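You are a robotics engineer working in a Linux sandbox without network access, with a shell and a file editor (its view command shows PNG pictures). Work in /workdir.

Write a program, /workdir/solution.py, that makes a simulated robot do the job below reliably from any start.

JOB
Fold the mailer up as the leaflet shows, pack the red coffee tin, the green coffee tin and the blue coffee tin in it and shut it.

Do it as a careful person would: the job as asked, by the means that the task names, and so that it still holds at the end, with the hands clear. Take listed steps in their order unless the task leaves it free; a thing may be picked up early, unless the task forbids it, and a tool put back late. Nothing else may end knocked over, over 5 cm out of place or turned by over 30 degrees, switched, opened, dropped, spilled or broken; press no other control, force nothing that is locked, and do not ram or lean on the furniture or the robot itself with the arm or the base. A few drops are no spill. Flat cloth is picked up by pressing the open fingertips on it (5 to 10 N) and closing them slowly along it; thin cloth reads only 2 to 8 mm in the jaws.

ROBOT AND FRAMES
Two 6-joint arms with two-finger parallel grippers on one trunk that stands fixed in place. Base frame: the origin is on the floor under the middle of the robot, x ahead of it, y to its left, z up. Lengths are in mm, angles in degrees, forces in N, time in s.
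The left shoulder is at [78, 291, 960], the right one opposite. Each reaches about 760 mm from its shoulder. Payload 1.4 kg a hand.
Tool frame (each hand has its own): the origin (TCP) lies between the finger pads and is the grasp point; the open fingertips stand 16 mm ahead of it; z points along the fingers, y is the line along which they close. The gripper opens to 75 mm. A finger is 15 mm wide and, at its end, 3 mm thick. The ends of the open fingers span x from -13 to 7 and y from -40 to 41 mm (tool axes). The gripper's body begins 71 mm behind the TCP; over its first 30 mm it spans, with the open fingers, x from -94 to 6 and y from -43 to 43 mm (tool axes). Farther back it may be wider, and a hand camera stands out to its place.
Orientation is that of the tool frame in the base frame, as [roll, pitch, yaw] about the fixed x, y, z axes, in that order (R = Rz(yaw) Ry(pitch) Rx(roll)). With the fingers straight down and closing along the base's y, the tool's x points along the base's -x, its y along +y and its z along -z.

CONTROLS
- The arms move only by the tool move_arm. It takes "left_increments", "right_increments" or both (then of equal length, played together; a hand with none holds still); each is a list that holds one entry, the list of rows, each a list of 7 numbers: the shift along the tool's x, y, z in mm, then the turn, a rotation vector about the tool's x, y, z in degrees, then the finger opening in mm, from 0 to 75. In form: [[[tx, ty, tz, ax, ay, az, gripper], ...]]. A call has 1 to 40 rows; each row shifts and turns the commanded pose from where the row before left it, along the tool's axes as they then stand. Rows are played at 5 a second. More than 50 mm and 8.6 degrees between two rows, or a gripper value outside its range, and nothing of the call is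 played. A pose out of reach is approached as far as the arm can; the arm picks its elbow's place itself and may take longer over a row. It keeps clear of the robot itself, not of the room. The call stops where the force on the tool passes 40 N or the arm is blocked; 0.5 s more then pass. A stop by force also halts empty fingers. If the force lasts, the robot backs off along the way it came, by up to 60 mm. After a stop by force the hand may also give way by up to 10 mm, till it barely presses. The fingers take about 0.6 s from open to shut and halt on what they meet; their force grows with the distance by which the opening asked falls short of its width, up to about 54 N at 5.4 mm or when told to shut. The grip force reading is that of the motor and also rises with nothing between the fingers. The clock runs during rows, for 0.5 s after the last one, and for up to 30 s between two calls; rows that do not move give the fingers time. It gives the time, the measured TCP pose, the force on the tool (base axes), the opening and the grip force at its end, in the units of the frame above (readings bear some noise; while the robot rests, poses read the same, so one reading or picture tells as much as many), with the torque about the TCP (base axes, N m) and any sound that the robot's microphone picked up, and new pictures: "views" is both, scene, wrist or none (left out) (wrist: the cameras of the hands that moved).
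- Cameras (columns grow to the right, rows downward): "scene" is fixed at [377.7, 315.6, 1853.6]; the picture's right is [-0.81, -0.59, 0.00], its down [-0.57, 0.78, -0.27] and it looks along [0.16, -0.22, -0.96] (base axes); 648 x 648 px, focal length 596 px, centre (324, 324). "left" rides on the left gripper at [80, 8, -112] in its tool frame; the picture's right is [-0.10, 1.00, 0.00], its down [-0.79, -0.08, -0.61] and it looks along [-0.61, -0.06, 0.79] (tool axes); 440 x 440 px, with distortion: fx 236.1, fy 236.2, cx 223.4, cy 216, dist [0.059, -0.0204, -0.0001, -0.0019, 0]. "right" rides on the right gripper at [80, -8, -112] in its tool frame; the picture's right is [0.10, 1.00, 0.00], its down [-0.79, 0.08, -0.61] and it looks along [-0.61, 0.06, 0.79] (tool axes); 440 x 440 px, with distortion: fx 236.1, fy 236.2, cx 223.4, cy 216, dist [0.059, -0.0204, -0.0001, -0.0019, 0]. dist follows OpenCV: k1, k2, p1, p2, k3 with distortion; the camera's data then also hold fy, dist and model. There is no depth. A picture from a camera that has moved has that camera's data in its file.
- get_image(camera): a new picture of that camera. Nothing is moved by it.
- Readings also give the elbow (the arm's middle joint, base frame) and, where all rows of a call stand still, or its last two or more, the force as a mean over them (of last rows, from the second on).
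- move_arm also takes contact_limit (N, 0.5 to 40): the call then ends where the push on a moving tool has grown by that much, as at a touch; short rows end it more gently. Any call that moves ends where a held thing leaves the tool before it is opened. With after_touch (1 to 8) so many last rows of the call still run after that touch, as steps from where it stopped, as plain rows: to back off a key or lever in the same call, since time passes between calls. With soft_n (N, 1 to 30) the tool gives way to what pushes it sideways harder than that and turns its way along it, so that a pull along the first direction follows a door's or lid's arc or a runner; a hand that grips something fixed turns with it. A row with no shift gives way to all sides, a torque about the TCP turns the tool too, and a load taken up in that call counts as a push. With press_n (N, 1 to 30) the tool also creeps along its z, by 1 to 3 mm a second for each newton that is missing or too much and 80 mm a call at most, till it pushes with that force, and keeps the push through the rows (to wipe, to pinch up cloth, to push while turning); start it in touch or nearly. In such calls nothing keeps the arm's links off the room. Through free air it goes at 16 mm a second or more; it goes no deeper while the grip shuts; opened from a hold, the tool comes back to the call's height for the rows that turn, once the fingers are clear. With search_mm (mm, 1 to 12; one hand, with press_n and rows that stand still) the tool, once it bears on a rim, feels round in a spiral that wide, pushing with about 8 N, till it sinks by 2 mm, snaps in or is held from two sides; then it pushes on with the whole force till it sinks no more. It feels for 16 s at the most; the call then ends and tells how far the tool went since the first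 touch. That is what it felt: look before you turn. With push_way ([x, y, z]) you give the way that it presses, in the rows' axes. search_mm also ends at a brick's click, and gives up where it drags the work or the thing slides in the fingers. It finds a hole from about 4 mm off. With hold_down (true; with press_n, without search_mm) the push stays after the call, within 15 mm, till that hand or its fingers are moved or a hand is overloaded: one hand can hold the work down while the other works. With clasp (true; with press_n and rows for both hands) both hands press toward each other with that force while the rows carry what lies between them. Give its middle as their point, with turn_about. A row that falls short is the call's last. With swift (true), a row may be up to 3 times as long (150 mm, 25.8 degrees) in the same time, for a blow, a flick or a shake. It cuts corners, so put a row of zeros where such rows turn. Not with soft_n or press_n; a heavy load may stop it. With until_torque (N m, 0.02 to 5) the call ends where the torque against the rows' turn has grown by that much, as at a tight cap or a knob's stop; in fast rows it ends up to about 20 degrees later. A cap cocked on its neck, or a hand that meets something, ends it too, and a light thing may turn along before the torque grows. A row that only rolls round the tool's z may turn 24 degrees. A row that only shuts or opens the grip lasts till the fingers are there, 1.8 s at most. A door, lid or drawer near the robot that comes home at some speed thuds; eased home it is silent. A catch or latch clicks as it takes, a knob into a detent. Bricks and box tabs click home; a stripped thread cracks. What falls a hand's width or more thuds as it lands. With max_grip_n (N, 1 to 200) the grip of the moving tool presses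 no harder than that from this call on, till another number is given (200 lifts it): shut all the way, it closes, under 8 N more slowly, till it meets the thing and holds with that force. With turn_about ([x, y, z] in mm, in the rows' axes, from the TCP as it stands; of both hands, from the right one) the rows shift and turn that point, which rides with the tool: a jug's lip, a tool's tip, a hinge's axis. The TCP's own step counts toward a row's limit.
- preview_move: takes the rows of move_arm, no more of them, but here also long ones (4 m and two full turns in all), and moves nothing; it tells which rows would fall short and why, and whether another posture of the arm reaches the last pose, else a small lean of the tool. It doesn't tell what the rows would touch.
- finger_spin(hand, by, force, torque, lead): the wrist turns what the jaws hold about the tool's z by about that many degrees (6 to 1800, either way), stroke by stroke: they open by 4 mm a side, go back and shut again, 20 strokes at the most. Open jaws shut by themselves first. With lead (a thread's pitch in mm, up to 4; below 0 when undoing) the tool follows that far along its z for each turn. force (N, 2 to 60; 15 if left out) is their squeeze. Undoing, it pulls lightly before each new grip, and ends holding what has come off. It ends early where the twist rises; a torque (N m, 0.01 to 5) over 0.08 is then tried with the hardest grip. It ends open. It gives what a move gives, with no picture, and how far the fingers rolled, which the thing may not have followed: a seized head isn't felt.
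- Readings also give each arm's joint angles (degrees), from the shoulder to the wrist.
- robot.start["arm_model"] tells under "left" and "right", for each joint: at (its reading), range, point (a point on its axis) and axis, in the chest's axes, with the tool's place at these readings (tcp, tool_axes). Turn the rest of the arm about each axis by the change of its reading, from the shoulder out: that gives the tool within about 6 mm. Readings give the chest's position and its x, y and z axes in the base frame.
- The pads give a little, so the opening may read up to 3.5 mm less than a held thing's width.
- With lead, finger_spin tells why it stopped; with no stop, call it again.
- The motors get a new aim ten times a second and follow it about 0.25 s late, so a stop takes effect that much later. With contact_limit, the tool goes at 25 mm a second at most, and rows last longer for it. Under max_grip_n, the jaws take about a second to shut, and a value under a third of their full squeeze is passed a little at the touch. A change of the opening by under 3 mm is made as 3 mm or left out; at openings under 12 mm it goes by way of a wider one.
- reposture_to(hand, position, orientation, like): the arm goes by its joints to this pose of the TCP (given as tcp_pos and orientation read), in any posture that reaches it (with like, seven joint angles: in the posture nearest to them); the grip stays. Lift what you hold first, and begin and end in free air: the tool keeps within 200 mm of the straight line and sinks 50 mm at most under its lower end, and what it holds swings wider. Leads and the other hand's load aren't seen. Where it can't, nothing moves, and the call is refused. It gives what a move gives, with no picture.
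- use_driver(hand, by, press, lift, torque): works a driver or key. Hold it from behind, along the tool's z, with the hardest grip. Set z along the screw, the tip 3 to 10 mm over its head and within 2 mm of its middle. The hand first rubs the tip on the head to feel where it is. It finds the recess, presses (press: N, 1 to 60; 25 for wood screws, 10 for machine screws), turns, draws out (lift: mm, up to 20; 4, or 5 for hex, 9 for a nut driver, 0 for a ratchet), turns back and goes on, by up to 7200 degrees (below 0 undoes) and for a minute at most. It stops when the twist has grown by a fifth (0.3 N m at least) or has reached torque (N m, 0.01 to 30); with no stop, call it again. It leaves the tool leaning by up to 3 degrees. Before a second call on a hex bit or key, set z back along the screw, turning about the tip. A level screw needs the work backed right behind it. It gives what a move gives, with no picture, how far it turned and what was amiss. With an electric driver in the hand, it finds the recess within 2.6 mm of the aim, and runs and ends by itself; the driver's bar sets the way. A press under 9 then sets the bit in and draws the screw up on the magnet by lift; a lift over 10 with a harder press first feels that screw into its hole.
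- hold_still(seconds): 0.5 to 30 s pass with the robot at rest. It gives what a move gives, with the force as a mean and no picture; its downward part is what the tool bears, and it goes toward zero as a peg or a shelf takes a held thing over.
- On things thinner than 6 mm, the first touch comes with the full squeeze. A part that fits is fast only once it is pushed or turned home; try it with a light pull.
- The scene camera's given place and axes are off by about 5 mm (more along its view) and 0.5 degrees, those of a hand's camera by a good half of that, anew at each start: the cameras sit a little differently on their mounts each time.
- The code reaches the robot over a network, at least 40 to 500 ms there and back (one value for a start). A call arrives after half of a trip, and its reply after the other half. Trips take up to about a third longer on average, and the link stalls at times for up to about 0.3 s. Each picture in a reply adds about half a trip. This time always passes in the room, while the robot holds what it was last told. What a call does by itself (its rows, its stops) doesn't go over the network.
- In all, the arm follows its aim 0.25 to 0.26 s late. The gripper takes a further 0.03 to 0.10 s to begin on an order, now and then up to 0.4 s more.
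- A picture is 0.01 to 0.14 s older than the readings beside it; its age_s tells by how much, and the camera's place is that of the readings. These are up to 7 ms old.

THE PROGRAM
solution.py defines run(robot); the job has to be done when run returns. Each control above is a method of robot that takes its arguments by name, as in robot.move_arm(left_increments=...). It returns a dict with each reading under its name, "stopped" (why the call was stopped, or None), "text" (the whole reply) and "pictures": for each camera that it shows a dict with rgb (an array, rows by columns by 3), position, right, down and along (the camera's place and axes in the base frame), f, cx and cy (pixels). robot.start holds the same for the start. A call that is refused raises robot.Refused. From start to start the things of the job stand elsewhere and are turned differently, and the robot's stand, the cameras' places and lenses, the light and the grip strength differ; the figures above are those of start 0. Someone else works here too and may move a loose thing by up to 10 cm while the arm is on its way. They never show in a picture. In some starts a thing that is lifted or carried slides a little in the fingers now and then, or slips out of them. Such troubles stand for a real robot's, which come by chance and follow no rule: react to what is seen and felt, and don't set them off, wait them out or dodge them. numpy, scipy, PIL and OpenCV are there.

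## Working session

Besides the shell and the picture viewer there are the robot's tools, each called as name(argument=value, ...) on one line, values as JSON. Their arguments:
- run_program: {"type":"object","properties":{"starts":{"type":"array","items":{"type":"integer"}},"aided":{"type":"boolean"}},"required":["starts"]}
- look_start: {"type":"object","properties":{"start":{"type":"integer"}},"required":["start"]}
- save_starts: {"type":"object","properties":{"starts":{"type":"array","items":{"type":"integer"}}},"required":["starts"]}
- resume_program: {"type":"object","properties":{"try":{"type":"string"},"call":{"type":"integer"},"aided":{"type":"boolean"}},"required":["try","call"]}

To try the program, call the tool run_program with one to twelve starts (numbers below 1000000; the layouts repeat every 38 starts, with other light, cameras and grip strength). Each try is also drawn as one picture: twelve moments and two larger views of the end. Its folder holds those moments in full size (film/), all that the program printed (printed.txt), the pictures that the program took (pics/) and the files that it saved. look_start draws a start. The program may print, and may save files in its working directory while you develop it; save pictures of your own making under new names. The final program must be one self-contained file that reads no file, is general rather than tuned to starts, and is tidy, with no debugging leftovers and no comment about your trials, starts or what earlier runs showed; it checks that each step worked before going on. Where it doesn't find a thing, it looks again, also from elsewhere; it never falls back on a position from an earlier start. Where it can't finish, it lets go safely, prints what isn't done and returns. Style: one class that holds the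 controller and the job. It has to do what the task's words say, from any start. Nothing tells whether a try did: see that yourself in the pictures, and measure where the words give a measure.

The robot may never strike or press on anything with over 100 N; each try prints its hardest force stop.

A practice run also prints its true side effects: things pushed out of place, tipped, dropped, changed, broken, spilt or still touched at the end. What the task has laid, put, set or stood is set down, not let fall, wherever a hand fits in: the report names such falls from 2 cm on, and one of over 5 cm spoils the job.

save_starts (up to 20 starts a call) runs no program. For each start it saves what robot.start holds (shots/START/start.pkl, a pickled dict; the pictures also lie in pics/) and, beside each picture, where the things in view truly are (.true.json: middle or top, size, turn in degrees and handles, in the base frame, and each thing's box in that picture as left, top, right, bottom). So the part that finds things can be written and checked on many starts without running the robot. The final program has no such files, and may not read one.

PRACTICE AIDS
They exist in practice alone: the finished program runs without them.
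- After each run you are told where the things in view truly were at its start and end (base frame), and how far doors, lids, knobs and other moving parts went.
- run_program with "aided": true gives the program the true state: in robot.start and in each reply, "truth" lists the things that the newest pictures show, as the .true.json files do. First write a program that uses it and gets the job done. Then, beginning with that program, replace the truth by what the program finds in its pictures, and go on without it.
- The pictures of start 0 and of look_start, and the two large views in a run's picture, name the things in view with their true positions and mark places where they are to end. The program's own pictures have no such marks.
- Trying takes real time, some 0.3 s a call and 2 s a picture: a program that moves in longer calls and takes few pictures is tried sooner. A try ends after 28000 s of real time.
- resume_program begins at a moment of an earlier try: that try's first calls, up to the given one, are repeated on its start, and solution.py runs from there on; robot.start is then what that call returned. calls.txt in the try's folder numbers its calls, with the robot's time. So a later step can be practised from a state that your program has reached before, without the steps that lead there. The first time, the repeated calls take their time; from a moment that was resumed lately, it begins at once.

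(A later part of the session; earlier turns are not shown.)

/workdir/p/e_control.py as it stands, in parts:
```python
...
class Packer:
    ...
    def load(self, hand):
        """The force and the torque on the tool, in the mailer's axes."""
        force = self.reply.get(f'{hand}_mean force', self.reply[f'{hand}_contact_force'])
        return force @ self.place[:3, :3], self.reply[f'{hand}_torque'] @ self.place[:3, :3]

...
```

```bash
cd /workdir; cat p/b_vision.py p/c_things.py
```

```text
# ---------------------------------------------------------------- seeing the mailer

STEP, RIM, LINE = range(3)   # any sharp change; flat card against wood; a thin dark line
Edges = namedtuple('Edges', 'index at lift along out kind')


def camera_pose(picture):
    u, _, v = np.linalg.svd(np.column_stack([picture['right'], picture['down'], picture['along']]))
    return pose(picture['position'], u @ v)


def project(picture, camera, points):
    c = (points - camera[:3, 3]) @ camera[:3, :3]
    x, y = (np.clip(c[..., i] / np.maximum(c[..., 2], 1), -1.5, 1.5) for i in (0, 1))
    if 'dist' in picture:
        k1, k2, p1, p2, k3 = picture['dist']
        r = np.minimum(x * x + y * y, 2)
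        g = 1 + r * (k1 + r * (k2 + r * k3))
        x, y = x * g + 2 * p1 * x * y + p2 * (r + 2 * x * x), y * g + p1 * (r + 2 * y * y) + 2 * p2 * x * y
    return np.stack([picture['f'] * x + picture['cx'] - .5,
                     picture.get('fy', picture['f']) * y + picture['cy'] - .5], -1)


def sample(image, pixels):
    q = pixels.reshape(len(pixels), -1, 2).astype(np.float32)
    return cv2.remap(image, q, None, cv2.INTER_LINEAR).reshape(*pixels.shape[:-1], -1)


def with_layers(picture):
    """Adds log brightness, log red over blue, and a mask of what is brown as wood and card are."""
    rgb = cv2.GaussianBlur(picture['rgb'].astype(np.float32), (0, 0), .6) + 4
    light, tint = np.log(rgb.sum(2)), np.log(rgb[..., 0] / rgb[..., 2])
    brown = (cv2.GaussianBlur(tint, (0, 0), 1.2) > .25) & (rgb.sum(2) > 90)
    brown = cv2.morphologyEx(brown.astype(np.uint8), cv2.MORPH_CLOSE, np.ones((7, 7), np.uint8))
    brown = cv2.erode(brown, np.ones((5, 5), np.uint8), borderValue=0)
    return dict(picture, layers=np.dstack([light, tint, brown.astype(np.float32)]))


def card_before(frames, eye, points):
    """How far before each point the eye's ray meets each panel; -inf where it misses."""
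    R, origin = frames[:, :3, :3], frames[:, None, :3, 3]
    e, p = (eye - origin) @ R, (points - origin) @ R
    t = (HALF_CARD - e[..., 2]) / (p[..., 2] - e[..., 2] + 1e-9)
    hit = e + t[..., None] * (p - e)
    inside = (hit @ OUTWARD.transpose(0, 2, 1) < dot(OUTLINES, OUTWARD)[:, None] + .5).all(2)
    return np.where(inside & (t > 0), (1 - t) * norm(points - eye, axis=1), -np.inf)


def visible_edges(fold, eye):
    """The marks that an eye sees of the mailer folded thus, and what each should look like."""
    frames = panel_frames(fold)
    at = mark_points(frames)
    out = dot(frames[MARK_PANEL, :3, :3], MARK_OUT[:, None])
    face, beyond = frames[MARK_PANEL, :3, 2], frames[MARK_BEYOND, :3, 2]
    along, sight = np.cross(face, out), unit(eye - at)
    seen = (card_before(frames, eye, at).max(0) < 2) & (abs(dot(along, sight)) < .85)
    past = card_before(frames, eye, at + 4 * out)
    slit = MARK_CUT & (abs(past) < 1).any(0)
    rim = MARK_CUT & np.isinf(past).all(0) & (face[:, 2] > .995) & (at[:, 2] < 15)
    crease = ~MARK_CUT & (dot(face, beyond) > cos(30))
    face, beyond = (n * np.sign(dot(n, sight))[:, None] for n in (face, beyond))
    lift = HALF_CARD * (face + beyond) / np.maximum(1 + dot(face, beyond), 1)[:, None]
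    lift[MARK_CUT & ~rim & ~slit & (dot(out, sight) > 0)] = 0
    lift[slit] += HALF_CARD * out[slit]
    for hand in HANDS:
        for name, way in (('top', 1), ('inner', -1)):   # these two creases show as one band
            twin = crease & (MARK_PANEL == NAMES.index(f'{hand} {name}'))
            lift[twin] -= 3.4 * way * out[twin]
    kind = np.select([slit | crease, rim], [LINE, RIM], STEP)
    return Edges(np.nonzero(seen)[0], *(a[seen] for a in (at, lift, along, out, kind)))


def edge_answers(picture, camera, edges, reach):
    """How well each mark is matched at offsets across it (NaN where it is covered).

    Also gives the offsets, the marks' pixels, and the pixels per mm across them.
    """
    at = edges.at + edges.lift
    pixel = project(picture, camera, at)
    along = project(picture, camera, at + edges.along) - pixel
    across = unit(along[:, ::-1] * [1, -1])
    across *= np.where(dot(project(picture, camera, at + edges.out) - pixel, across) < 0, -1, 1)[:, None]
    across *= picture['f'] / np.maximum((at - camera[:3, 3]) @ camera[:3, 2], 50)[:, None]
    offsets = np.arange(-reach - 8, reach + 8.1, .5)
    grid = (pixel[:, None, None] + across[:, None, None] * offsets[:, None, None]
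            + along[:, None, None] * np.linspace(-4, 4, 7)[:, None])
    light, tint, brown = np.moveaxis(sample(picture['layers'], grid).mean(2), -1, 0)
    smooth = ndimage.gaussian_filter1d
    rim = smooth(tint, 3, order=1) * 62
    step = np.sqrt(smooth((smooth(light, 2, order=1) * 30) ** 2 + (rim * .6) ** 2, 3))
    line = smooth(light, 4, order=2) * 420
    answer = np.choose(edges.kind[:, None], [step, rim, line])
    answer[ndimage.minimum_filter1d(brown, 17) < .99] = np.nan
    return answer[:, 16:-16], offsets[16:-16], pixel, across


def support(picture, camera, fold, slack=1.5):
    """For each mark, from -1 where the picture denies it to 1 where it shows it; NaN if hidden."""
    edges = visible_edges(fold, camera[:3, 3])
    votes = np.full(len(MARK_AT), np.nan)
    if len(edges.index):
        answer = edge_answers(picture, camera, edges, slack)[0].max(1)
        votes[edges.index] = 2 * np.clip(answer, 0, 1) - 1
    return votes


def search_place(picture, camera, fold, reach, turns, cell=2.):
    """The shift and turn along the table that best lay the mailer's low edges on the picture."""
    eye, r = camera[:3, 3], int(reach / cell)
    middle = r + int(380 / cell)
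    ticks = np.arange(-middle, middle + 1) * cell
    plane = np.stack(np.broadcast_arrays(ticks, ticks[:, None], 3.), -1)
    light, tint, brown = np.moveaxis(sample(picture['layers'], project(picture, camera, plane)), -1, 0)
    brown = ndimage.minimum_filter(brown, 5) > .99

    def slope(layer, *order):
        return ndimage.gaussian_filter(layer, 2.4 / cell, order=order) / cell ** sum(order)

    tx, ty, lx, ly = slope(tint, 0, 1), slope(tint, 1, 0), slope(light, 0, 1), slope(light, 1, 0)
    lxx, lxy, lyy = slope(light, 0, 2), slope(light, 1, 1), slope(light, 2, 0)
    maps = {}

    def answers(kind, sector):
        if (kind, sector) not in maps:
            c, s = cos(sector * 22.5), sin(sector * 22.5)
            rim = (c * tx + s * ty) * 45
            a = (np.hypot((c * lx + s * ly) * 22, rim * .6) if kind == STEP else
                 rim if kind == RIM else np.maximum((c * c * lxx + 2 * c * s * lxy + s * s * lyy) * 150, 0))
            a = np.where(brown, np.clip(a, -1, 1) - .25 * (kind != RIM), 0).astype(np.float32)
            maps[kind, sector] = cv2.GaussianBlur(a, (0, 0), 1)
        return maps[kind, sector]

    def onto_plane(points):
        return (eye + (points - eye) * (eye[2] - 3) / (eye[2] - points[:, 2:]))[:, :2]

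    edges = visible_edges(fold, eye)
    low = edges.at[:, 2] < 80
    best = (-np.inf,)
    for turn in turns:
        at, along, out = (a[low] @ rot(Z, turn).T for a in (edges.at + edges.lift, edges.along, edges.out))
        spot = onto_plane(at)
        across = (onto_plane(at + along) - spot)[:, ::-1] * [1, -1]
        across *= np.where(dot(across, out[:, :2]) < 0, -1, 1)[:, None]
        sectors = np.round(np.degrees(np.arctan2(across[:, 1], across[:, 0])) / 22.5).astype(int) % 16
        cells = np.clip(np.round(spot / cell).astype(int) + middle, r, 2 * middle - r)
        total = sum(answers(k, s)[j - r:j + r + 1, i - r:i + r + 1]
                    for k, s, (i, j) in zip(edges.kind[low], sectors, cells))
        j, i = np.unravel_index(total.argmax(), total.shape)
        best = max(best, (total[j, i], (i - r) * cell, (j - r) * cell, turn))
    return pose([best[1], best[2], 0], rot(Z, best[3]))


def fit_edges(picture, model, spread, start=None, reaches=(10, 7, 5, 3, 3)):
    """Fits the numbers x of model(x) -> (camera, fold) to the picture; spread is their prior.

    Gives them with their covariance and the count of marks that agree.
    """
    x = np.zeros(len(spread)) if start is None else np.array(start, float)
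    prior = np.diag(1. / np.square(spread))
    weight, agree = prior, 0
    for reach in reaches:
        camera, fold = model(x)
        edges = visible_edges(fold, camera[:3, 3])
        answer, offsets, pixel, across = edge_answers(picture, camera, edges, reach)
        answer = np.nan_to_num(answer)
        rows = np.arange(len(answer))
        peak = np.clip(((np.clip(answer, 0, 1.5) + .05 * answer) * np.exp(-.5 * (offsets / reach) ** 2)).argmax(1),
                       1, len(offsets) - 2)
        a, b, c = (answer[rows, peak + k] for k in (-1, 0, 1))
        found = offsets[peak] + .5 * np.clip(.5 * (a - c) / np.minimum(a - 2 * b + c, -1e-6), -2, 2)
        trust = np.clip(b, 0, 1) ** 2 * (b > .3) * (abs(found) < reach - .5)
        gap = found * norm(across, axis=1)

        def moved(dx):
            camera, fold = model(x + dx)
            points = mark_points(panel_frames(fold), edges.index) + edges.lift
            return dot(project(picture, camera, points) - pixel, unit(across))

        J = np.array([moved(dx) / .01 for dx in np.eye(len(x)) * .01]).T
        dx, scale = np.zeros(len(x)), max(.7, reach / 4)
        for _ in range(8):
            w = trust / (1 + ((gap - J @ dx) / scale) ** 2)
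            weight = J.T * w @ J + prior
            dx = np.linalg.solve(weight, J.T * w @ gap - prior @ x)
        x, agree = x + dx, int(((abs(gap - J @ dx) < 1) & (trust > 0)).sum())
    return x, inv(weight), agree


def fit_camera(picture, camera, spread):
    """The camera's true pose over the flat blank, from a near guess."""
    x, covariance, agree = fit_edges(picture, lambda x: (camera @ motion(x), {}), spread)
    return camera @ motion(x), covariance, agree


def search_creases(picture, camera, fold, doubt):
    """Tries each doubtful crease through its angles, from the floor outward."""
    fold, expected = dict(fold), fold
    for name in NAMES:
        if doubt.get(name, 0) > 4:
            span = min(3 * doubt[name], 120)
            step = 1.5 if name in ('back', 'lid') else 3
            angles = np.unique(np.clip(expected[name] + np.arange(-span, span + .1, step), -70, 140))
            scores = [np.nansum(support(picture, camera, {**fold, name: a}, 3) + .4)
                      - ((a - expected[name]) / doubt[name]) ** 2 for a in angles]
            fold[name] = angles[np.argmax(scores)]
    return fold


def fit_mailer(picture, camera, place, fold, doubt, reach):
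    """The mailer's place and creases, from a guess and the doubt about each crease.

    Also gives how well each crease was seen (its standard error) and the share of marks that agree.
    """
    names = list(doubt)
    place = place @ search_place(picture, inv(place) @ camera, fold, reach, np.arange(-reach / 6, reach / 6 + 1, 2))

    def model(x):
        return (inv(place @ pose([x[0], x[1], 0], rot(Z, x[2]))) @ camera,
                {**fold, **{k: fold[k] + a for k, a in zip(names, x[3:])}})

    spread = np.r_[10, 10, 3, [doubt[k] for k in names]]
    x = np.zeros(len(spread))
    for reaches in ((7, 5), (5, 4, 3, 3)):
        view, guess = model(x)
        guess = search_creases(picture, view, guess, doubt)
        x[3:] = [guess[k] - fold[k] for k in names]
        x, covariance, agree = fit_edges(picture, model, spread, x, reaches)
    view, found = model(x)
    shown = np.isfinite(support(picture, view, found)).sum()
    errors = dict(zip(names, np.sqrt(np.diag(covariance))[3:]))
    return camera @ inv(view), found, errors, agree / max(shown, 60)


# ---------------------------------------------------------------- seeing the other things

TIN_RADIUS, TIN_HEIGHT, BOARD_HEIGHT = 27.5, 37., 10.
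COLOURS = ('red', 'green', 'blue')


def tin_distance(top, points):
    return np.hypot(np.maximum(norm(points[..., :2] - top[:2], axis=-1) - TIN_RADIUS, 0),
                    np.maximum(points[..., 2] - top[2], 0))


def top_view(picture, camera, xs, ys, z):
    """The log colours that the picture shows on a level plane; 0 outside it."""
    rgb = cv2.GaussianBlur(picture['rgb'].astype(np.float32), (0, 0), .7) + 4
    plane = np.stack(np.broadcast_arrays(xs[:, None], ys, TABLE + z), -1)
    return sample(np.log(rgb), project(picture, camera, plane))


def find_lids(picture, camera, xs, ys, z, count):
    """The likeliest tins with their lids at height z, each as (score, place, colour)."""
    cell = xs[1] - xs[0]
    ticks = np.arange(-int(36 / cell), int(36 / cell) + 1) * cell
    radius, bearing = np.hypot(ticks, ticks[:, None]), np.arctan2(ticks, ticks[:, None])
    top, foot = (top_view(picture, camera, xs, ys, level) for level in (z, z - TIN_HEIGHT))
    glare = np.log(np.median(picture['rgb'][..., 0]) + 4.)

    def painted(view):
        r, g, b = np.moveaxis(view, -1, 0)
        signs = [(r - g) - 1.3 * (g - b) - .1, np.minimum(g - r, g - b) - .03, b - r - .2,
                 np.minimum(b - glare, b - r + .3)]
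        return np.clip(8 * np.max(signs, 0) + .5, 0, 1) * (view.max(2) > 3)

    def mean(layer, weights):
        return cv2.filter2D(layer.astype(np.float32), -1, (weights / weights.sum()).astype(np.float32))

    dx, dy = (ndimage.gaussian_filter(top.min(2), 1.2 / cell, order=o) / cell for o in ((1, 0), (0, 1)))
    ring = np.exp(-.5 * ((radius - TIN_RADIUS + 2) / 2) ** 2)
    rim = [mean(np.minimum(10 * abs(dx * np.cos(a) + dy * np.sin(a)), 1), ring * (np.cos(bearing - a) > cos(15)))
           for a in np.arange(12) * np.pi / 6]
    rim = np.sort(rim, 0)[:10].mean(0)
    score = (.6 * mean(painted(top), radius < 23) + .2 * mean(painted(foot), radius < 23)
             - .7 * mean(painted(top), abs(radius - 33) < 2) + .6 * rim)
    grid, eye = np.stack(np.broadcast_arrays(xs[:, None], ys), -1), camera[:3, 3]
    lids = []
    for _ in range(count):
        near = norm(grid - grid.reshape(-1, 2)[score.argmax()], axis=-1)
        place = grid.reshape(-1, 2)[np.where(near < 5, rim + .5 * score, -9).argmax()]
        colour = np.median(top[near < 22], 0)
        lids.append((score.max(), place, colour - colour.mean()))
        for depth in (0, TIN_HEIGHT):
            shown = place + (eye[:2] - place) * depth / (eye[2] - TABLE - z + depth)
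            score[norm(grid - shown, axis=-1) < (50 if depth == 0 else 25)] = -9
    return lids


def find_leaflet(picture, camera):
    """The outline of the white stand behind the mailer, as it shows on the table, or None."""
    xs, ys = np.arange(300, 1000, 4.), np.arange(-400, 700, 4.)
    view = top_view(picture, camera, xs, ys, 0)
    tint, light = view[..., 0] - view[..., 2], view.mean(2)
    table = (xs[:, None] < 650) & (light > 0)
    white = (tint < .4 * np.median(tint[table])) & (light > np.median(light[table]) - .3) & (xs[:, None] > 600)
    white = ndimage.binary_closing(ndimage.binary_opening(white, iterations=2), iterations=2)
    labels, count = ndimage.label(white)
    if not count:
        return None
    i, j = np.nonzero(labels == 1 + np.bincount(labels[white] - 1).argmax())
    hull = cv2.convexHull(np.column_stack([xs[i], ys[j]]).astype(np.float32))[:, 0]
    corners = cv2.approxPolyDP(hull, 4, True)[:, 0].astype(float)
    return corners if len(corners) > 2 else None


def find_fingertip(picture, guess):
    """The middle of the last bit of the dark finger whose end lies near this pixel, or None."""
    x0, y0 = int(guess[0]) - 22, int(guess[1]) - 20
    grey = picture['rgb'][y0:y0 + 46, x0:x0 + 45].astype(np.float32).sum(2)
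    dark, bright = np.percentile(grey[-8:], 10), np.median(grey[:8])
    square = np.ones((3, 3))
    labels, _ = ndimage.label(ndimage.binary_opening(grey < dark + .4 * (bright - dark), square), square)
    foot = labels[-2][labels[-2] > 0]
    if bright < 2 * dark + 30 or not len(foot):
        return None
    finger = labels == np.bincount(foot).argmax()
    top = finger.any(1).argmax()
    near = ndimage.binary_dilation(finger, square, 2)
    around, core = ndimage.binary_dilation(near, square, 2) & ~near, ndimage.binary_erosion(finger, square)
    around[top + 8:], core[top + 10:] = False, False
    if not 4 <= top <= 34 or not core.any():
        return None
    dark, bright = np.median(grey[core]), np.median(grey[around])
    cover = np.clip((bright - grey) / max(bright - dark, 1), 0, 1) * near
    rows = np.arange(47)
    depth = np.interp(45 * (picture['f'] / 236) ** 2, np.r_[0, np.cumsum(cover.sum(1))] + rows * 1e-6, rows)
    return np.array([x0, y0]) + ndimage.center_of_mass(np.clip(depth - rows[:-1], 0, 1)[:, None] * cover)[::-1]
```

```bash
cd /workdir; ls runs | tail -8; for r in runs/050*; do echo $r; grep -E "^==|!! check|station" $r/log.txt | cut -c1-160 | tr '\n' ';' ; echo; tail -2 $r/log.txt | cut -c1-200; done; cat w/lg.py; cat w/mock2.py
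```

```text
045_start14
046_start14
047_start14
048_start14
049_start14
050_start0
050_start13
050_start14
runs/050_start0
== lift the right inner edge;  station [390 210 -75];  station [390 210 -75];== lift the front edge;== lift the left inner edge;== lift the left wing edge;== raise the back wall;== crease the back wall;  station [390 210 -75];== raise the front wall;  !! check: the mailer has been moved;  station [400 200 -75];  !! check: stopped in row 3 (left hand): the arm was blocked; the commanded pose is now the measured one;== fold the right back ear;  station [360 230 -75];== fold the right front ear;== fold the left back ear;  station [390 20 -105];== fold the left front ear;== square the back wall;  station [380 0.0 -100];== square the front wall;== lock the right side;  !! check: stopped in row 24 (right hand): the force on the tool passed its limit at 42 N (the readings are from after the stop); the commanded pose is now the;  !! check: stopped in row 16 (right hand): the force on the tool passed its limit at 50 N (the readings are from after the stop); the commanded pose is now the;  !! check: stopped in row 19 (right hand): the force on the tool passed its limit at 45 N (the readings are from after the stop); the commanded pose is now the;  !! check: stopped in row 5 (left hand): the arm was blocked (forearm on something outside); the commanded pose is now the measured one;  !! check: stopped in row 17 (right hand): the force on the tool passed its limit at 46 N (the readings are from after the stop); the commanded pose is now the;
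# 348 look t=1057 [390 22 -104] moved [3.2 -4.5 -1.5] agree [0.61] | @1,-2,-1 WRONG ROW:71/91 RWT:26/62 RIW:14/3 RBE:91/122 LWG:33/25 RWG:11/-0 TF:14/0 cpu 6
# end 348 lock the right side
runs/050_start13
== lift the right inner edge;  station [380 150 -70];  !! check: out of reach;  !! check: out of reach;  !! check: out of reach;  !! check: out of reach;  !! check: out of reach;  !! check: out of reach;  !! check: out of reach;  !! check: out of reach;  !! check: out of reach;  !! check: out of reach;
# 67 look t=233 [377 137 -74] moved [-0.1 -0.0 -0.0] agree [0.79] | @-0,1,0  cpu 1
# end 67 lift the right inner edge
runs/050_start14
== lift the right inner edge;  station [400 130 -80];== lift the front edge;  !! check: the edge slipped from the fingers;  !! check: out of reach;== lift the left inner edge;== lift the left wing edge;  !! check: the edge slipped from the fingers;  !! check: the edge slipped from the fingers;== raise the back wall;== crease the back wall;== raise the front wall;  station [420 120 -90];== fold the right back ear;== fold the right front ear;== fold the left back ear;== fold the left front ear;== square the back wall;  station [360 90 -85];== square the front wall;== lock the right side;  !! check: stopped in row 13 (right hand): the force on the tool passed its limit at 42 N (the readings are from after the stop); the commanded pose is now the;  !! check: stopped in row 21 (right hand): the force on the tool passed its limit at 43 N (the readings are from after the stop); the commanded pose is now the;  !! check: stopped in row 23 (right hand): the force on the tool passed its limit at 44 N (the readings are from after the stop); the commanded pose is now the;  !! check: stopped in row 23 (right hand): the force on the tool passed its limit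 at 45 N (the readings are from after the stop); the commanded pose is now the;  !! check: stopped in row 23 (right hand): the force on the tool passed its limit at 44 N (the readings are from after the stop); the commanded pose is now the;
# 345 look t=1054 [374 162 -97] moved [-0.8 1.8 -2.5] agree [0.61] | @-1,0,-0 WRONG RIW:3/37 ROW:50/83 RWT:86/32 RBE:93/134 LBE:98/79 RWG:5/-1 LWG:29/20 TF:17/0 cpu 6
# end 345 lock the right side
"""lg.py run start from to : compact log lines by call number"""
import sys,glob,re
f=glob.glob(f'/workdir/runs/{sys.argv[1]}_start{sys.argv[2]}/log.txt')[0]
a,b=int(sys.argv[3]),int(sys.argv[4]); n=0
for l in open(f):
    m=re.match(r'[# ] ?(\d+) ',l)
    if m: n=int(m.group(1))
    if a<=n<=b and not l.startswith(('  confirm',"  !! ['stops")):
        l=re.sub(r'(?<![\d.])-0(?![\d.])','0',l); l=re.sub(r'(-?\d+)\.(\d)(?=[ \]])',lambda m:str(round(float(m.group(0)))),l) if 'look' not in l else l
        l=l.replace(' (the readings are from after the stop); the commanded pose is now the measured one','').replace('@0,0,0','').replace('  ',' ')
        print(re.sub(r'\s*\|\s*$','',l.rstrip())[:int(sys.argv[5]) if len(sys.argv)>5 else 170])
"""Offline dry run of the real program: perfect tracking, no physics, looks replaced by what is expected."""
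import sys,pickle,json,time,glob
exec(''.join(open(f).read() for f in sorted(glob.glob('/workdir/p/[a-g]_*.py'))))
np.set_printoptions(formatter={'float':lambda x:f'{x:.0f}'})
class Mock:
    class Refused(Exception): pass
    def __init__(s,st): s.start=st; s.st=dict(st); s.calls=0; s.wide=None
    def move_arm(s,**kw):
        s.st=dict(s.st,heard='click'); s.calls+=1
        for h in HANDS:
            if h+'_increments' not in kw: continue
            p=np.array(s.st[h+'_tcp_pos']); R=Rotation.from_euler('xyz',s.st[h+'_orientation'],degrees=True)
            rows=kw[h+'_increments'][0]; assert 1<=len(rows)<=40
            for r in rows:
                assert norm(r[:3])<=50 and norm(r[3:6])<=8.6 and 0<=r[6]<=75,r
                p=p+R.apply(r[:3]); R=R*Rotation.from_rotvec(r[3:6],degrees=True)
                T=pose(p,R.as_matrix()); s.note(h,T,r[6])
            s.st[h+'_tcp_pos']=p; s.st[h+'_orientation']=R.as_euler('xyz',degrees=True)
            g=kw.get('max_grip_n'); s.wide=s.wide if g is None else {11:68,25:10,28:10,14:10,30:53,20:2,200:None}[g]
            s.st[h+'_grip_width']=max(rows[-1][6],s.wide or 0)
        s.st['time_s']+=len(rows)*.2+.7
        return s.st
    def reposture_to(s,**kw): return s.st
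class Dry(Packer):
    def calibrate(s):
        t=json.load(open(f'/workdir/shots/{s.n}/pics/000_scene.true.json'))['things']
        m=[x for x in t if x['name']=='mailer'][0]; s.place=on_table(*m['centre'][:2],m['yaw']); s.nearest=m['centre'][0]-70
        s.picture=with_layers(s.robot.start['pictures']['scene']); s.find_tins(s.picture,s.camera); s.leaflet=pickle.load(open('/workdir/w/leaf.pkl','rb'))[s.n] if 0 else find_leaflet(s.picture,s.camera)
        if len(s.tins)<3:
            P=np.array([x['centre'] for x in t if x['name']=='coffee tin'],float); print('  tins',len(s.tins),len(P))
            if len(P)==3:
                s.tins={c:np.r_[p[:2],787] for c,p in zip(COLOURS,P)}; _,_,(al,ac)=np.linalg.svd(P[:,:2]-P[:,:2].mean(0)); s.board=np.array([P[:,:2].mean(0)+a*al+b*ac for a,b in((145,55),(145,-55),(-145,-55),(-145,55))])
        s.park()
    def look(s): s.park(); s.doubt={}
    def confirm(s): pass
    def tin_offset(s,h,c): return np.zeros(3)
    def plan_carry(s,c):
        h,take,put=super().plan_carry(c); s.cur=c; ins=s.in_mailer(put[:3,3])
        s.out.append(f'{c}:{h[0]}{np.degrees(np.arccos(-take[2,2])):.0f}'+('' if ins else '>table'))
        s.staged=None if ins else (c,carry(s.place,put[:3,3]+[0,0,12.5]))
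        return h,take,put
    def pack(s,c):
        super().pack(c); s.cur=None
        if s.staged: s.tins[c]=s.staged[1]
    def see_to(s,name,act,done):
        s.name=name; super().see_to(name,act,done)
    def choose_station(s,name):
        st=super().choose_station(name)
        if st is not None: s.out.append(f'[{name[:22]}: {st}]')
        return st
def one(n):
    t0=time.time(); r=Mock(pickle.load(open(f'/workdir/shots/{n}/start.pkl','rb'))); d=Dry(r); d.n=n; d.out=[]; d.cur=None; d.name='cal'; worst={}
    def note(h,T,g):
        P=hand_points(h,round(g)); P=np.r_[carry(T,P),arm_points(h,T)]
        for k,v in(('reach',reach_margin(h,T)),('off',d.keep_off(P,d.cur).min())):
            if v<5 and v<worst.get((d.name,h[0],k),99): worst[d.name,h[0],k]=v
    r.note=note; d.work()
    print(n,f'calls {r.calls} t {r.st["time_s"]:.0f} cpu {time.time()-t0:.0f}',*d.out); 
    if worst: print('     ',*[f'{a}/{b}/{c}:{v:.0f};' for (a,b,c),v in worst.items()])
for n in sys.argv[1:]: one(int(n))
```

View /workdir/start0/pics/000_scene.png

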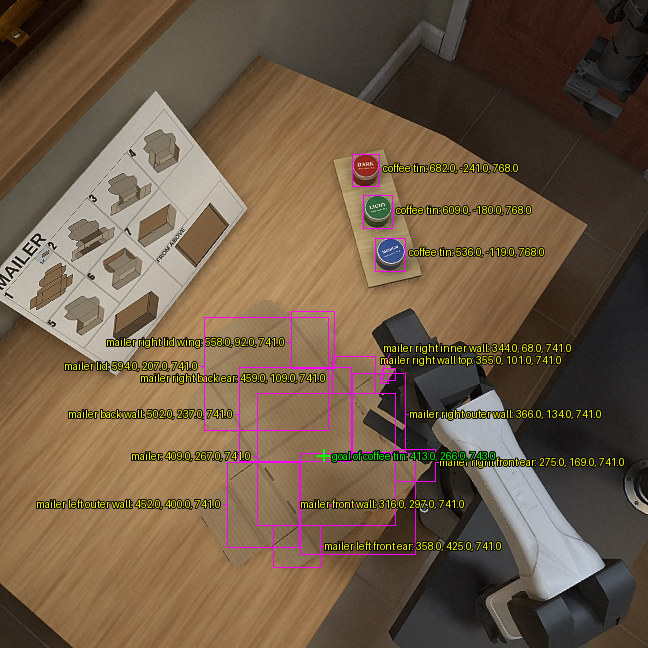

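```bash
cd /workdir; python3 w/lg.py 050 14 150 300 200 | cut -c1-210
```

```text
# 151 look t=428 [394 121 -87] moved [2.3 3.4 -2.1] agree [0.81] | @-1,0,0 WRONG L:-1/6 cpu 4
== crease the back wall
 155 pin:5 r [143 -36 12] e [0 -2 -2] F [2 -2 2] w0 | @-1,0,0
 156 pin:6 r [141 -40 4] e [-2 -5 1] F [2 3 25] w0 | @-1,0,0
 157 crease_back:7 l [-84 -18 78] e [4 11 5] F [0 1 2] w0 | @-1,0,0 L=9 LBE=-2 RBE=-2
 158 crease_back:8 l [-84 22 43] e [4 -4 8] F [-3 -3 11] w0 | @-1,0,0 BW=140 LBE=-7 RBE=-7
 159 crease_back:11 l [-84 18 38] e [4 -6 6] F [-2 4 15] w0 | @-1,0,0 BW=146 LBE=-20 RBE=-20
 160 crease_back:11 l [-83 12 30] e [5 -7 7] F [-3 7 25] w0 | @-1,0,0 BW=151 LBE=-34 RBE=-34
 161 crease_back:11 l [-82 9 23] e [6 -9 2] F [0 8 25] w0 | @-1,0,0 BW=159 LBE=-62 RBE=-62
 162 crease_back:12 l [-202 123 49] e [-2 -1 -1] F [-2 3 -2] w0 | @-1,0,0 LBE=-34 RBE=-34
# 166 look t=477 [394 122 -87] moved [-0.7 0.4 -0.1] agree [0.71] | L=2 WRONG BW:97/159 L:-6/2 LWG:31/24 TF:6/0 cpu 4
== raise the front wall
 station [420 120 -90]
 169 drag:14 l [-145 -34 14] e [0 2 0] F [-1 0 1] w0
 169 drag:14 r [146 1 17] e [1 1 3] F [0 0 2] w0
 170 drag:15 l [-146 -36 2] e [-1 -1 -1] F [-1 0 8] w0
 170 drag:15 r [144 -1 3] e [-1 -1 0] F [0 0 11] w0
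 171 drag:17 l [-150 14 5] e [-7 14 2] F [0 -2 1] w0 | @2,13,-1
 171 drag:17 r [149 11 3] e [1 -7 0] F [0 -6 12] w0 | @2,13,-1
 172 drag:24 l [-145 2 3] e [-8 17 0] F [-2 2 -1] w0 | @2,17,0
 172 drag:24 r [150 15 2] e [3 -9 -1] F [0 -8 16] w0 | @2,17,0
 173 drag:27 l [-146 2 15] e [-1 0 0] F [0 1 -3] w0 | @2,17,0
 173 drag:27 r [148 15 15] e [-2 -1 0] F [-1 2 -2] w0 | @2,17,0
 174 drag:28 l [-145 2 93] e [0 0 0] F [0 0 -1] w0 | @2,17,0
 174 drag:28 r [148 15 92] e [-2 -1 -1] F [2 -2 -2] w0 | @2,17,0
# 176 look t=511 [410 120 -87] moved [-0.4 -10.0 2.8] agree [0.77] | @0,1,0 WRONG RBE:-13/-34 LBE:-39/-34 BW:97/159 L:-10/2 LWG:32/24 TF:12/0 cpu 3
 180 pin:5 l [-11 12 17] e [-1 0 3] F [0 -2 2] w0 | @0,1,0 BW=83
 181 pin:6 l [-10 10 3] e [0 -2 0] F [-1 0 23] w0 | @0,1,0
 182 raise_front:11 r [75 -139 6] e [0 0 2] F [0 0 1] w0 | @0,1,0
 183 raise_front:12 r [76 -127 4] e [1 0 0] F [2 -5 4] w0 | @0,1,0
 184 raise_front:13 r [77 -117 25] e [2 1 -1] F [2 -8 0] w0 | @0,1,0 FW=34
 185 raise_front:14 r [75 -34 40] e [0 0 0] F [2 -5 3] w0 | @0,1,0 FW=133
 186 raise_front:17 r [75 -29 33] e [0 -2 1] F [3 -8 11] w0 | @0,1,0 FW=142 LFE=-16 RFE=-16
 187 raise_front:17 r [75 -24 25] e [0 -1 0] F [0 -7 18] w0 | @0,1,0 FW=154 LFE=-53 RFE=-53
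 188 raise_front:17 r [74 -22 19] e [-1 -2 0] F [5 -9 26] w0 | @0,1,0 FW=161 LFE=-77 RFE=-77
 189 raise_front:18 r [73 -101 114] e [-2 0 -1] F [-1 0 -2] w0 | @0,1,0 FW=90 LFE=-38 RFE=-38
# 193 look t=563 [411 120 -87] moved [0.7 1.0 0.3] agree [0.62] | @-1,1,0 WRONG RBE:-20/-34 LBE:-39/-34 BW:89/83 L:-8/1 cpu 5
== fold the right back ear
 197 pin:5 l [-43 -6 15] e [-3 -1 1] F [1 -3 2] w0 | @-1,1,0
 198 pin:6 l [-44 -6 3] e [-4 -1 0] F [1 1 18] w0 | @-1,1,0
 199 fold_ear:16 r [140 120 25] e [0 0 1] F [1 -4 3] w0 | @-1,1,0
 200 fold_ear:17 r [67 46 23] e [0 -4 -1] F [1 -1 0] w0 | @-1,1,0 BW=81 RBE=157
 201 fold_ear:18 r [174 24 93] e [-2 3 -1] F [-1 1 -2] w0 | @-1,1,0 RBE=81
# 205 look t=601 [411 120 -87] moved [-0.0 0.1 -0.0] agree [0.75] | @-1,1,0 cpu 5
== fold the right front ear
 209 pin:5 l [-44 -4 17] e [-4 1 3] F [1 0 2] w0 | @-1,1,0
 210 pin:6 l [-44 -5 4] e [-4 0 0] F [0 2 16] w0 | @-1,1,0
 211 fold_ear:16 r [140 -126 26] e [0 1 2] F [0 0 2] w0 | @-1,1,0
 212 fold_ear:17 r [69 -42 23] e [2 7 -1] F [1 -1 1] w0 | @-13,10,4 FW=82 RFE=164
 213 fold_ear:18 r [174 -22 91] e [-2 -1 -3] F [1 -2 -1] w0 | @-13,10,4 RFE=85
# 217 look t=637 [420 131 -83] moved [-10 9.0 4.3] agree [0.7] | @0,2,0 cpu 4
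== fold the left back ear
 221 pin:5 r [38 -4 18] e [-2 1 4] F [3 -3 2] w0 | @0,2,0
 222 pin:6 r [38 -6 3] e [-2 -1 0] F [0 -1 22] w0 | @0,2,0
 223 fold_ear:16 l [-141 123 25] e [-1 3 1] F [-1 3 -1] w0 | @0,2,0
 224 fold_ear:17 l [-67 47 22] e [-1 -2 -2] F [-1 -2 0] w0 | @0,2,0 BW=78 LBE=155
 225 fold_ear:18 l [-179 22 95] e [-3 1 2] F [0 -1 -2] w0 | @0,2,0 LBE=80
# 229 look t=676 [420 131 -83] moved [-0.1 0.0 0.0] agree [0.69] | @0,2,0 WRONG LBE:95/80 cpu 4
== fold the left front ear
 233 pin:5 r [38 -3 14] e [-2 2 0] F [2 -4 1] w0 | @0,2,0
 234 pin:6 r [38 -4 2] e [-2 1 0] F [0 0 22] w0 | @0,2,0
 235 fold_ear:16 l [-142 -127 25] e [-2 0 1] F [-1 0 1] w0 | @0,2,0
 236 fold_ear:17 l [-70 -47 25] e [-3 2 1] F [-1 -2 1] w0 | @0,2,0 LFE=154
 237 fold_ear:18 l [-177 -19 93] e [-1 2 -1] F [0 0 0] w0 | @0,2,0 LFE=79 LWG=22
# 241 look t=716 [420 131 -83] moved [-0.1 -0.1 -0.0] agree [0.66] | @0,2,0 WRONG LFE:100/79 LBE:96/80 cpu 5
== square the back wall
 station [360 90 -85]
 244 drag:14 l [-143 1 16] e [2 1 2] F [0 -1 1] w0 | @0,2,0
 244 drag:14 r [143 4 14] e [-2 4 0] F [1 -2 2] w0 | @0,2,0
 245 drag:15 l [-146 -2 2] e [-1 -2 -1] F [0 0 8] w0 | @0,2,0
 245 drag:15 r [143 0 2] e [-2 0 -1] F [0 1 12] w0 | @0,2,0
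 246 drag:17 l [-117 -58 2] e [-4 0 0] F [-4 5 10] w0 | @26,-49,-1
 246 drag:17 r [174 -64 2] e [-4 7 -1] F [-3 5 11] w0 | @26,-49,-1
 247 drag:24 l [-114 -62 3] e [-6 -4 0] F [-3 4 9] w0 | @29,-54,-1
 247 drag:24 r [178 -71 2] e [-4 6 -1] F [-4 6 11] w0 | @29,-54,-1
 248 drag:27 l [-114 -64 15] e [0 -1 0] F [1 1 -2] w0 | @29,-54,-1
 248 drag:27 r [176 -70 14] e [-1 1 -1] F [1 0 -1] w0 | @29,-54,-1
 249 drag:28 l [-113 -64 94] e [1 -1 1] F [0 1 -2] w0 | @29,-54,-1
 249 drag:28 r [172 -70 91] e [-6 1 -2] F [1 1 -3] w0 | @29,-54,-1
# 251 look t=746 [369 95 -84] moved [-4.6 9.0 0.9] agree [0.7] | @0,1,0 WRONG LFE:95/79 cpu 4
 255 pin:5 l [-53 -4 18] e [-3 2 4] F [0 -1 2] w0 | @0,1,0
 256 pin:6 l [-54 -5 4] e [-4 0 1] F [0 0 19] w0 | @0,1,0
 257 square_wall:10 r [201 0 107] e [-4 0 -3] F [1 4 -1] w0 | @0,1,0 BW=90
# 261 look t=781 [369 95 -84] moved [0.5 0.4 -0.0] agree [0.63] | @0,1,0 WRONG LFE:89/79 RWG:6/1 LWG:29/22 TF:10/1 cpu 4
== square the front wall
 265 pin:5 l [-48 -4 19] e [2 1 5] F [-1 0 2] w0 | @0,1,0
 266 pin:6 l [-51 -6 4] e [-1 -1 1] F [0 1 17] w0 | @0,1,0
 267 square_wall:10 r [49 -95 97] e [-2 0 -2] F [0 1 -1] w0 | @0,1,0 FW=91
# 271 look t=816 [369 95 -84] moved [0.2 -0.3 0.0] agree [0.63] | @0,1,0 WRONG LWG:29/22 TF:12/1 cpu 4
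== lock the right side
 275 pin:5 l [-51 -5 14] e [-1 0 0] F [-1 -1 2] w0 | @0,1,0
 276 pin:6 l [-51 -7 4] e [-1 -2 1] F [1 2 16] w0 | @0,1,0
 278 flatten_wing:7 r [136 84 132] e [-2 -2 -2] F [0 -4 0] w0 | @0,1,0 BW=75
 279 flatten_wing:8 r [158 6 132] e [-2 2 -3] F [1 3 -1] w0 | @0,1,0
 281 roll_side:27 r [246 -22 4] e [-2 0 1] F [1 -3 2] w0 | @0,1,0
 282 roll_side:28 r [234 -20 3] e [-3 2 -1] F [4 2 -1] w0 | @0,1,0
 283 roll_side:29 r [209 -20 57] e [-5 2 0] F [0 0 -2] w0 | @0,1,0 RIW=30 ROW=15 RWT=8
 284 roll_side:30 r [111 -22 112] e [-1 0 0] F [1 0 1] w0 | @0,1,0 FW=88 RBE=84 RFE=88 RIW=32 ROW=74
 !! check: stopped in row 13 (right hand): the force on the tool passed its limit at 42 N
 285 roll_side:32 r [76 -15 92] e [0 0 0] F [9 -3 12] w56 | @-8,6,1 FW=85 RBE=106 RFE=159 RIW=18 ROW=94 RWT=34
 286 let_go:10 l [-70 10 115] e [9 16 15] F [1 3 -1] w0 | @-21,6,0 RBE=89 RFE=89 RIW=22 ROW=88 RWT=22
 287 let_go:10 r [75 -19 162] e [0 -3 -8] F [0 1 -2] w75 | @-44,6,-4 RIW=18 ROW=47 RWT=18
# 289 look t=865 [369 139 -88] moved [-44 5.0 -4.2] agree [0.72] | @0,1,0 WRONG LFE:99/79 RIW:11/18 RWT:30/18 RBE:81/89 LBE:97/79 RFE:95/89 cpu 6
 293 pin:5 l [-36 20 31] e [14 25 17] F [0 0 1] w0 | @0,1,0
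 294 pin:6 l [-49 2 6] e [1 7 3] F [0 -1 2] w0 | @0,1,0
 295 roll_side:27 r [252 -25 1] e [4 -4 -3] F [2 -1 3] w0 | @0,1,0
 296 roll_side:28 r [233 -24 2] e [-5 -2 -2] F [1 -3 1] w0 | @0,1,0
 297 roll_side:29 r [211 -25 55] e [-2 -3 -3] F [-1 3 -3] w0 | @0,1,0
 298 roll_side:30 r [113 -25 104] e [1 -3 -7] F [2 -1 1] w0 | @0,1,0 RBE=85 ROW=75 RWT=20
 !! check: stopped in row 21 (right hand): the force on the tool passed its limit at 43 N
 299 roll_side:32 r [51 -8 72] e [0 0 0] F [-1 0 6] w38 | @-9,6,-1 BW=77 RBE=98 RFE=109 RIW=61 ROW=92 RWT=46
 300 let_go:10 l [-71 22 115] e [8 22 15] F [1 1 -2] w0 | @-9,6,-1 RBE=96 RFE=96
```

```bash
cd /workdir; grep -n -B8 -A6 "row 3 (left hand): the arm was blocked" runs/050_start0/log.txt | cut -c1-200 | head -50; grep -h -A3 "left the tool" runs/04[3-8]*/printed.txt runs/04[3-8]*/log.txt 2>/dev/null | cut -c1-260 | head -30; python3 -c "
import pickle
s=pickle.load(open('shots/0/start.pkl','rb'))
print([j['range'] for j in s['arm_model']['left']['joints']] if 'joints' in s['arm_model']['left'] else s['arm_model']['left'])"
```

```text
129- 156 drag:24 l [-222 1.2 1.6] e [39 17 -1.4] F [12 -1.1 17] w0  | @-72,26,-4
130- 156 drag:24 r [48 -13 2.7] e [-15 4.5 -0.3] F [-0.6 0.8 11] w0  | @-72,26,-4
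131- 157 drag:27 l [-221 3.1 11] e [1.0 1.9 -3.7] F [0.8 1.4 -2.3] w0  | @-72,26,-4
132- 157 drag:27 r [48 -11 15] e [-0.5 2.1 0.1] F [-2.0 3.2 -0.7] w0  | @-72,26,-4
133- 158 drag:28 l [-222 2.3 90] e [0.5 1.2 -3.5] F [-0.2 -1.8 0.0] w0  | @-72,26,-4
134- 158 drag:28 r [49 -11 92] e [0.3 2.0 -0.7] F [1.1 -2.9 -1.0] w0  | @-72,26,-4
135-# 161 look t=485 [408 190 -77] moved [12 4.6 -1.9] agree [0.74] | @1,-0,0 BW=88 WRONG RWG:7/0 L:-6/1 TF:7/-0 cpu 3
136-  confirm @1,-0,0
137:  !! check: stopped in row 3 (left hand): the arm was blocked; the commanded pose is now the measured one
138- 165 pin:5 l [-3.1 34 66] e [0.0 0.0 0.0] F [0.2 0.4 -0.9] w0  | @1,-0,0 BW=84
139:  !! ['stops so far: 1', 'stopped in row 3 (left hand): the arm was blocked; the commanded pose is now the measured one']
140- 166 let_go:10 l [-55 18 123] e [0.6 -0.7 -1.4] F [0.6 0.2 -1.6] w0  | @1,-0,0
141- 167 let_go:10 r [96 -155 198] e [0.4 1.9 0.6] F [0.4 0.6 -1.2] w0  | @1,-0,0
142-# 169 look t=513 [408 190 -77] moved [0.1 0.0 0.0] agree [0.76] | @0,-0,0 WRONG LBE:-45/-34 BW:92/84 LWG:21/26 L:-15/1 TF:15/-0 cpu 3
143- 173 pin:5 l [-8.9 11 16] e [1.1 -0.6 1.6] F [-0.6 -0.3 1.7] w0  | @0,-0,0
144- 174 pin:6 l [-7.9 8.4 3.0] e [2.1 -3.6 0.0] F [0.5 0.1 24] w0  | @0,-0,0
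145- 175 raise_front:11 r [75 -138 6.1] e [-0.2 0.3 2.1] F [0.6 -0.6 0.5] w0  | @0,-0,0
259 push r [41 -18.6 131] e [6.0 -11.2 -3.2] r [-2.2 -1.0 -0.1] F [-0.2 -0.7 1.3] w 46.0 stopped in row 9 (right hand): the held thing left the tool; the commanded pose is now the measured one 
   truth @-4,16,5 L=50 TF=78
# calls 259
{'at': [27.95, 10.78, 0.0, 85.54, 83.62, 90.07, 27.8], 'range': [[-148.0, 173.0], [-88.0, 118.0], [0.0, 0.0], [2.0, 175.0], [-88.0, 88.0], [2.0, 178.0], [-118.0, 118.0]], 'point': [[60.0, 300.0, -40.9], [77.7, 290.6, 0.0], [77.7, 290.6, 0.0], [121.3, 267.5, 259.3], [342.2, 150.3, 292.0], [377.2, 131.7, 218.1], [342.4, 150.3, 182.7]], 'axis': [[0.0, 0.0, -1.0], [0.4686, 0.8834, 0.0], [0.0, 0.0, 0.0], [0.4686, 0.8834, 0.0], [0.4686, 0.8834, 0.0], [0.8834, -0.4686, 0.0011], [-0.0016, -0.0006, 1.0]], 'slides': [False, False, False, False, False, False, False], 'tcp': [298.6, 150.5, 51.6], 'tool_axes': [[-1.0, 0.0025, -0.0016], [0.0025, 1.0, 0.0006], [0.0016, 0.0006, -1.0]]}
```

```bash
cd /workdir; grep -h "lift_edge\|== lift\|check" runs/050_start14/log.txt | head -75 | cut -c1-150
```

```text
== lift the right inner edge
 46 lift_edge:18 r [207 5.2 18] e [-0.3 1.8 4.3] F [-0.5 -0.6 0.6] w75  | @-0,1,0
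 47 lift_edge:19 r [245 0.6 -0.2] e [-0.2 0.6 -0.2] F [-0.1 0.5 10] w74  | @-0,1,0
 48 lift_edge:22 r [172 -1.6 2.4] e [1.7 -2.2 -2.5] F [-7.6 0.5 18] w74  | @-0,1,0
 49 lift_edge:22 r [171 -3.2 0.6] e [-0.4 -1.6 -1.0] F [-3.3 -0.5 21] w74  | @-0,1,0
 50 lift_edge:22 r [170 -4.2 0.4] e [-1.6 -1.1 0.6] F [-0.3 0.4 22] w75  | @-0,1,0
 51 lift_edge:26 r [207 0.3 0.2] e [-2.0 -0.2 0.3] F [-0.2 -0.2 22] w69  | @1,1,0
 52 lift_edge:32 r [176 -1.7 1.8] e [3.4 1.7 2.0] F [0.3 0.3 28] w62  | @-0,1,0 RIW=42 RWT=3
 53 lift_edge:35 r [199 1.6 32] e [0.6 1.4 3.2] F [4.2 -2.1 0.1] w75  | @-1,1,0 RIW=16 RWT=0
 54 lift_edge:36 r [198 0.9 92] e [-0.3 0.6 -0.9] F [0.4 0.6 -1.0] w75  | @-1,1,0
== lift the front edge
 59 lift_edge:18 l [-57 -99 14] e [-1.8 -0.8 1.0] F [0.3 -0.4 1.3] w75  | @-0,1,0
 60 lift_edge:19 l [-55 -136 0.4] e [-0.1 -0.3 0.4] F [0.9 -0.5 10] w75  | @-0,1,0
 61 lift_edge:22 l [-55 -63 3.5] e [0.5 -2.3 -2.0] F [-0.9 6.7 19] w74  | @-0,1,0
 62 lift_edge:22 l [-54 -63 2.4] e [1.2 -0.0 -0.4] F [1.6 6.7 25] w74  | @-0,1,0
 63 lift_edge:22 l [-52 -64 1.1] e [1.2 -0.1 -0.5] F [1.8 6.9 28] w74  | @-0,1,0
 64 lift_edge:22 l [-54 -63 1.1] e [-1.1 0.4 0.9] F [0.3 -0.3 26] w75  | @-0,1,0
 65 lift_edge:26 l [-55 -99 0.2] e [-1.1 1.7 0.7] F [1.4 1.2 25] w67  | @-0,-1,0
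 66 lift_edge:32 l [-52 -58 -1.7] e [1.5 8.2 -1.9] F [0.9 2.2 26] w40  | @-0,-1,0 FW=3
 67 lift_edge:35 l [-54 -94 31] e [1.7 -2.2 2.8] F [0.7 2.4 1.8] w75  | @-0,-2,0
 68 lift_edge:36 l [-54 -91 93] e [1.3 0.6 0.7] F [0.8 1.7 -1.9] w75  | @-0,-2,0
  !! check: the edge slipped from the fingers
  !! check: out of reach
 75 lift_edge:18 l [-52 -100 14] e [2.7 -1.6 1.0] F [-0.8 -0.0 1.6] w75  | @0,0,0
 76 lift_edge:19 l [-53 -137 -0.0] e [1.7 -1.4 -0.0] F [2.4 0.1 16] w74  | @0,0,0
 77 lift_edge:22 l [-53 -65 2.6] e [0.6 -2.3 -1.8] F [0.3 8.3 24] w74  | @0,0,0
 78 lift_edge:22 l [-51 -64 1.1] e [1.4 0.2 -0.6] F [0.1 2.8 24] w74  | @0,0,0
 79 lift_edge:22 l [-53 -64 0.4] e [-1.8 0.4 0.1] F [1.4 0.8 27] w74  | @0,0,0
 80 lift_edge:26 l [-54 -100 -0.4] e [-0.9 1.5 -0.2] F [0.3 0.1 27] w66  | @0,-1,0
 81 lift_edge:32 l [-53 -70 5.1] e [-0.8 -3.1 4.8] F [1.5 2.4 32] w59  | @0,0,0 FW=44
 82 lift_edge:35 l [-53 -98 31] e [0.6 -5.8 3.0] F [0.1 -1.1 -0.0] w75  | @-1,-0,0 FW=15
 83 lift_edge:36 l [-52 -92 91] e [1.9 0.5 -0.3] F [-1.4 -1.3 -0.9] w75  | @-1,1,0
== lift the left inner edge
 88 lift_edge:18 l [-207 0.8 15] e [0.1 0.8 2.3] F [-0.4 -0.6 1.2] w75  | @-0,1,0
 89 lift_edge:19 l [-245 0.4 -0.2] e [0.3 0.4 -0.2] F [0.5 -1.4 10] w75  | @-0,1,0
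 90 lift_edge:22 l [-172 0.6 2.2] e [-1.7 0.4 -2.6] F [4.8 -0.2 19] w74  | @-0,1,0
 91 lift_edge:22 l [-171 0.4 2.1] e [0.6 -0.1 0.7] F [-0.2 1.7 23] w75  | @-0,1,0
 92 lift_edge:26 l [-207 -0.1 0.8] e [2.0 -0.2 0.3] F [0.6 1.2 23] w70  | @-0,1,0
 93 lift_edge:32 l [-173 -1.7 3.5] e [-1.4 -2.1 2.2] F [0.3 0.2 30] w65  | @-0,1,0 LIW=36 LWT=11
 94 lift_edge:35 l [-201 -0.1 30] e [-2.5 -0.1 0.1] F [-0.9 -1.4 -0.0] w75  | @-1,-0,0 LIW=12 LWT=1
 95 lift_edge:36 l [-201 -0.8 95] e [-1.8 -0.7 1.7] F [1.2 2.9 -1.7] w75  | @-1,-0,0
== lift the left wing edge
 100 lift_edge:18 l [-118 198 16] e [1.3 -0.2 2.1] F [-0.3 -1.1 -0.3] w75  | @-1,0,0
 101 lift_edge:19 l [-157 197 0.5] e [0.4 1.9 0.5] F [0.7 3.3 9.3] w75  | @-1,0,0
 102 lift_edge:22 l [-84 191 -0.5] e [-1.9 -5.5 -6.2] F [3.8 0.2 20] w74  | @-1,0,0
 103 lift_edge:22 l [-82 191 -1.1] e [1.2 -0.5 0.1] F [-0.1 0.5 24] w75  | @-1,0,0
 104 lift_edge:26 l [-120 195 -0.6] e [1.5 -0.4 -0.0] F [0.9 -0.6 24] w72  | @-1,0,0
 105 lift_edge:32 l [-66 189 -14] e [17 -1.8 -12] F [5.6 1.4 22] w19  | @-3,0,0
 106 lift_edge:35 l [-114 195 32] e [-3.6 0.1 3.2] F [3.7 5.0 -0.3] w75  | @-3,0,0
 107 lift_edge:36 l [-112 195 93] e [-1.7 0.1 -0.4] F [-1.0 -0.5 -1.1] w75  | @-3,0,0
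  !! check: the edge slipped from the fingers
 113 lift_edge:18 l [-118 198 15] e [1.5 0.0 0.8] F [-0.8 -1.7 -0.0] w75  | @0,0,-0
 114 lift_edge:19 l [-157 195 -0.2] e [0.0 -0.2 -0.2] F [0.5 -1.7 11] w75  | @0,0,-0
 115 lift_edge:22 l [-84 190 -0.7] e [-2.3 -4.7 -5.5] F [5.5 2.1 22] w74  | @0,0,-0
 116 lift_edge:22 l [-84 189 -2.1] e [0.8 -0.6 -0.6] F [1.2 0.7 25] w74  | @0,0,-0
 117 lift_edge:26 l [-121 194 -1.8] e [1.2 -0.7 -0.9] F [1.4 -1.2 25] w71  | @-1,0,-0
 118 lift_edge:32 l [-73 188 -11] e [13 -0.9 -9.1] F [3.8 -1.5 25] w33  | @-2,0,-0
 119 lift_edge:35 l [-114 195 31] e [-2.6 1.3 2.8] F [2.0 2.2 1.9] w75  | @-3,1,-0
 120 lift_edge:36 l [-113 193 92] e [-1.3 -0.7 -0.0] F [-1.4 -0.8 -0.5] w75  | @-3,1,-0
  !! check: the edge slipped from the fingers
 126 lift_edge:18 l [-120 197 17] e [0.1 -1.5 2.6] F [0.5 0.0 1.2] w75  | @-0,0,-0
 127 lift_edge:19 l [-157 196 0.5] e [0.1 0.9 0.5] F [0.1 2.7 9.5] w75  | @-0,0,-0
 128 lift_edge:22 l [-85 192 -0.2] e [-2.6 -3.9 -5.3] F [2.1 0.6 19] w74  | @-0,0,-0
 129 lift_edge:22 l [-83 192 -1.3] e [1.5 -0.4 -0.3] F [0.3 -0.9 23] w75  | @-0,0,-0
 130 lift_edge:26 l [-120 196 -0.8] e [1.7 -0.3 -0.7] F [0.6 0.3 23] w70  | @-0,0,-0
 131 lift_edge:32 l [-89 190 -3.2] e [-3.8 -1.3 -2.2] F [-1.3 1.3 23] w54  | @1,-0,-0 LWG=46
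 132 lift_edge:35 l [-114 198 32] e [-2.5 2.4 3.4] F [3.2 6.2 -0.7] w75  | @3,-1,-0 LWG=18
 133 lift_edge:36 l [-111 198 94] e [0.0 2.1 1.3] F [-4.1 -6.2 0.8] w75  | @3,-1,-0
  !! check: stopped in row 13 (right hand): the force on the tool passed its limit at 42 N (the readings are from after the stop); the commanded pose 
  !! check: stopped in row 21 (right hand): the force on the tool passed its limit at 43 N (the readings are from after the stop); the commanded pose 
  !! check: stopped in row 23 (right hand): the force on the tool passed its limit at 44 N (the readings are from after the stop); the commanded pose 
  !! check: stopped in row 23 (right hand): the force on the tool passed its limit at 45 N (the readings are from after the stop); the commanded pose 
  !! check: stopped in row 23 (right hand): the force on the tool passed its limit at 44 N (the readings are from after the stop); the commanded pose 
```

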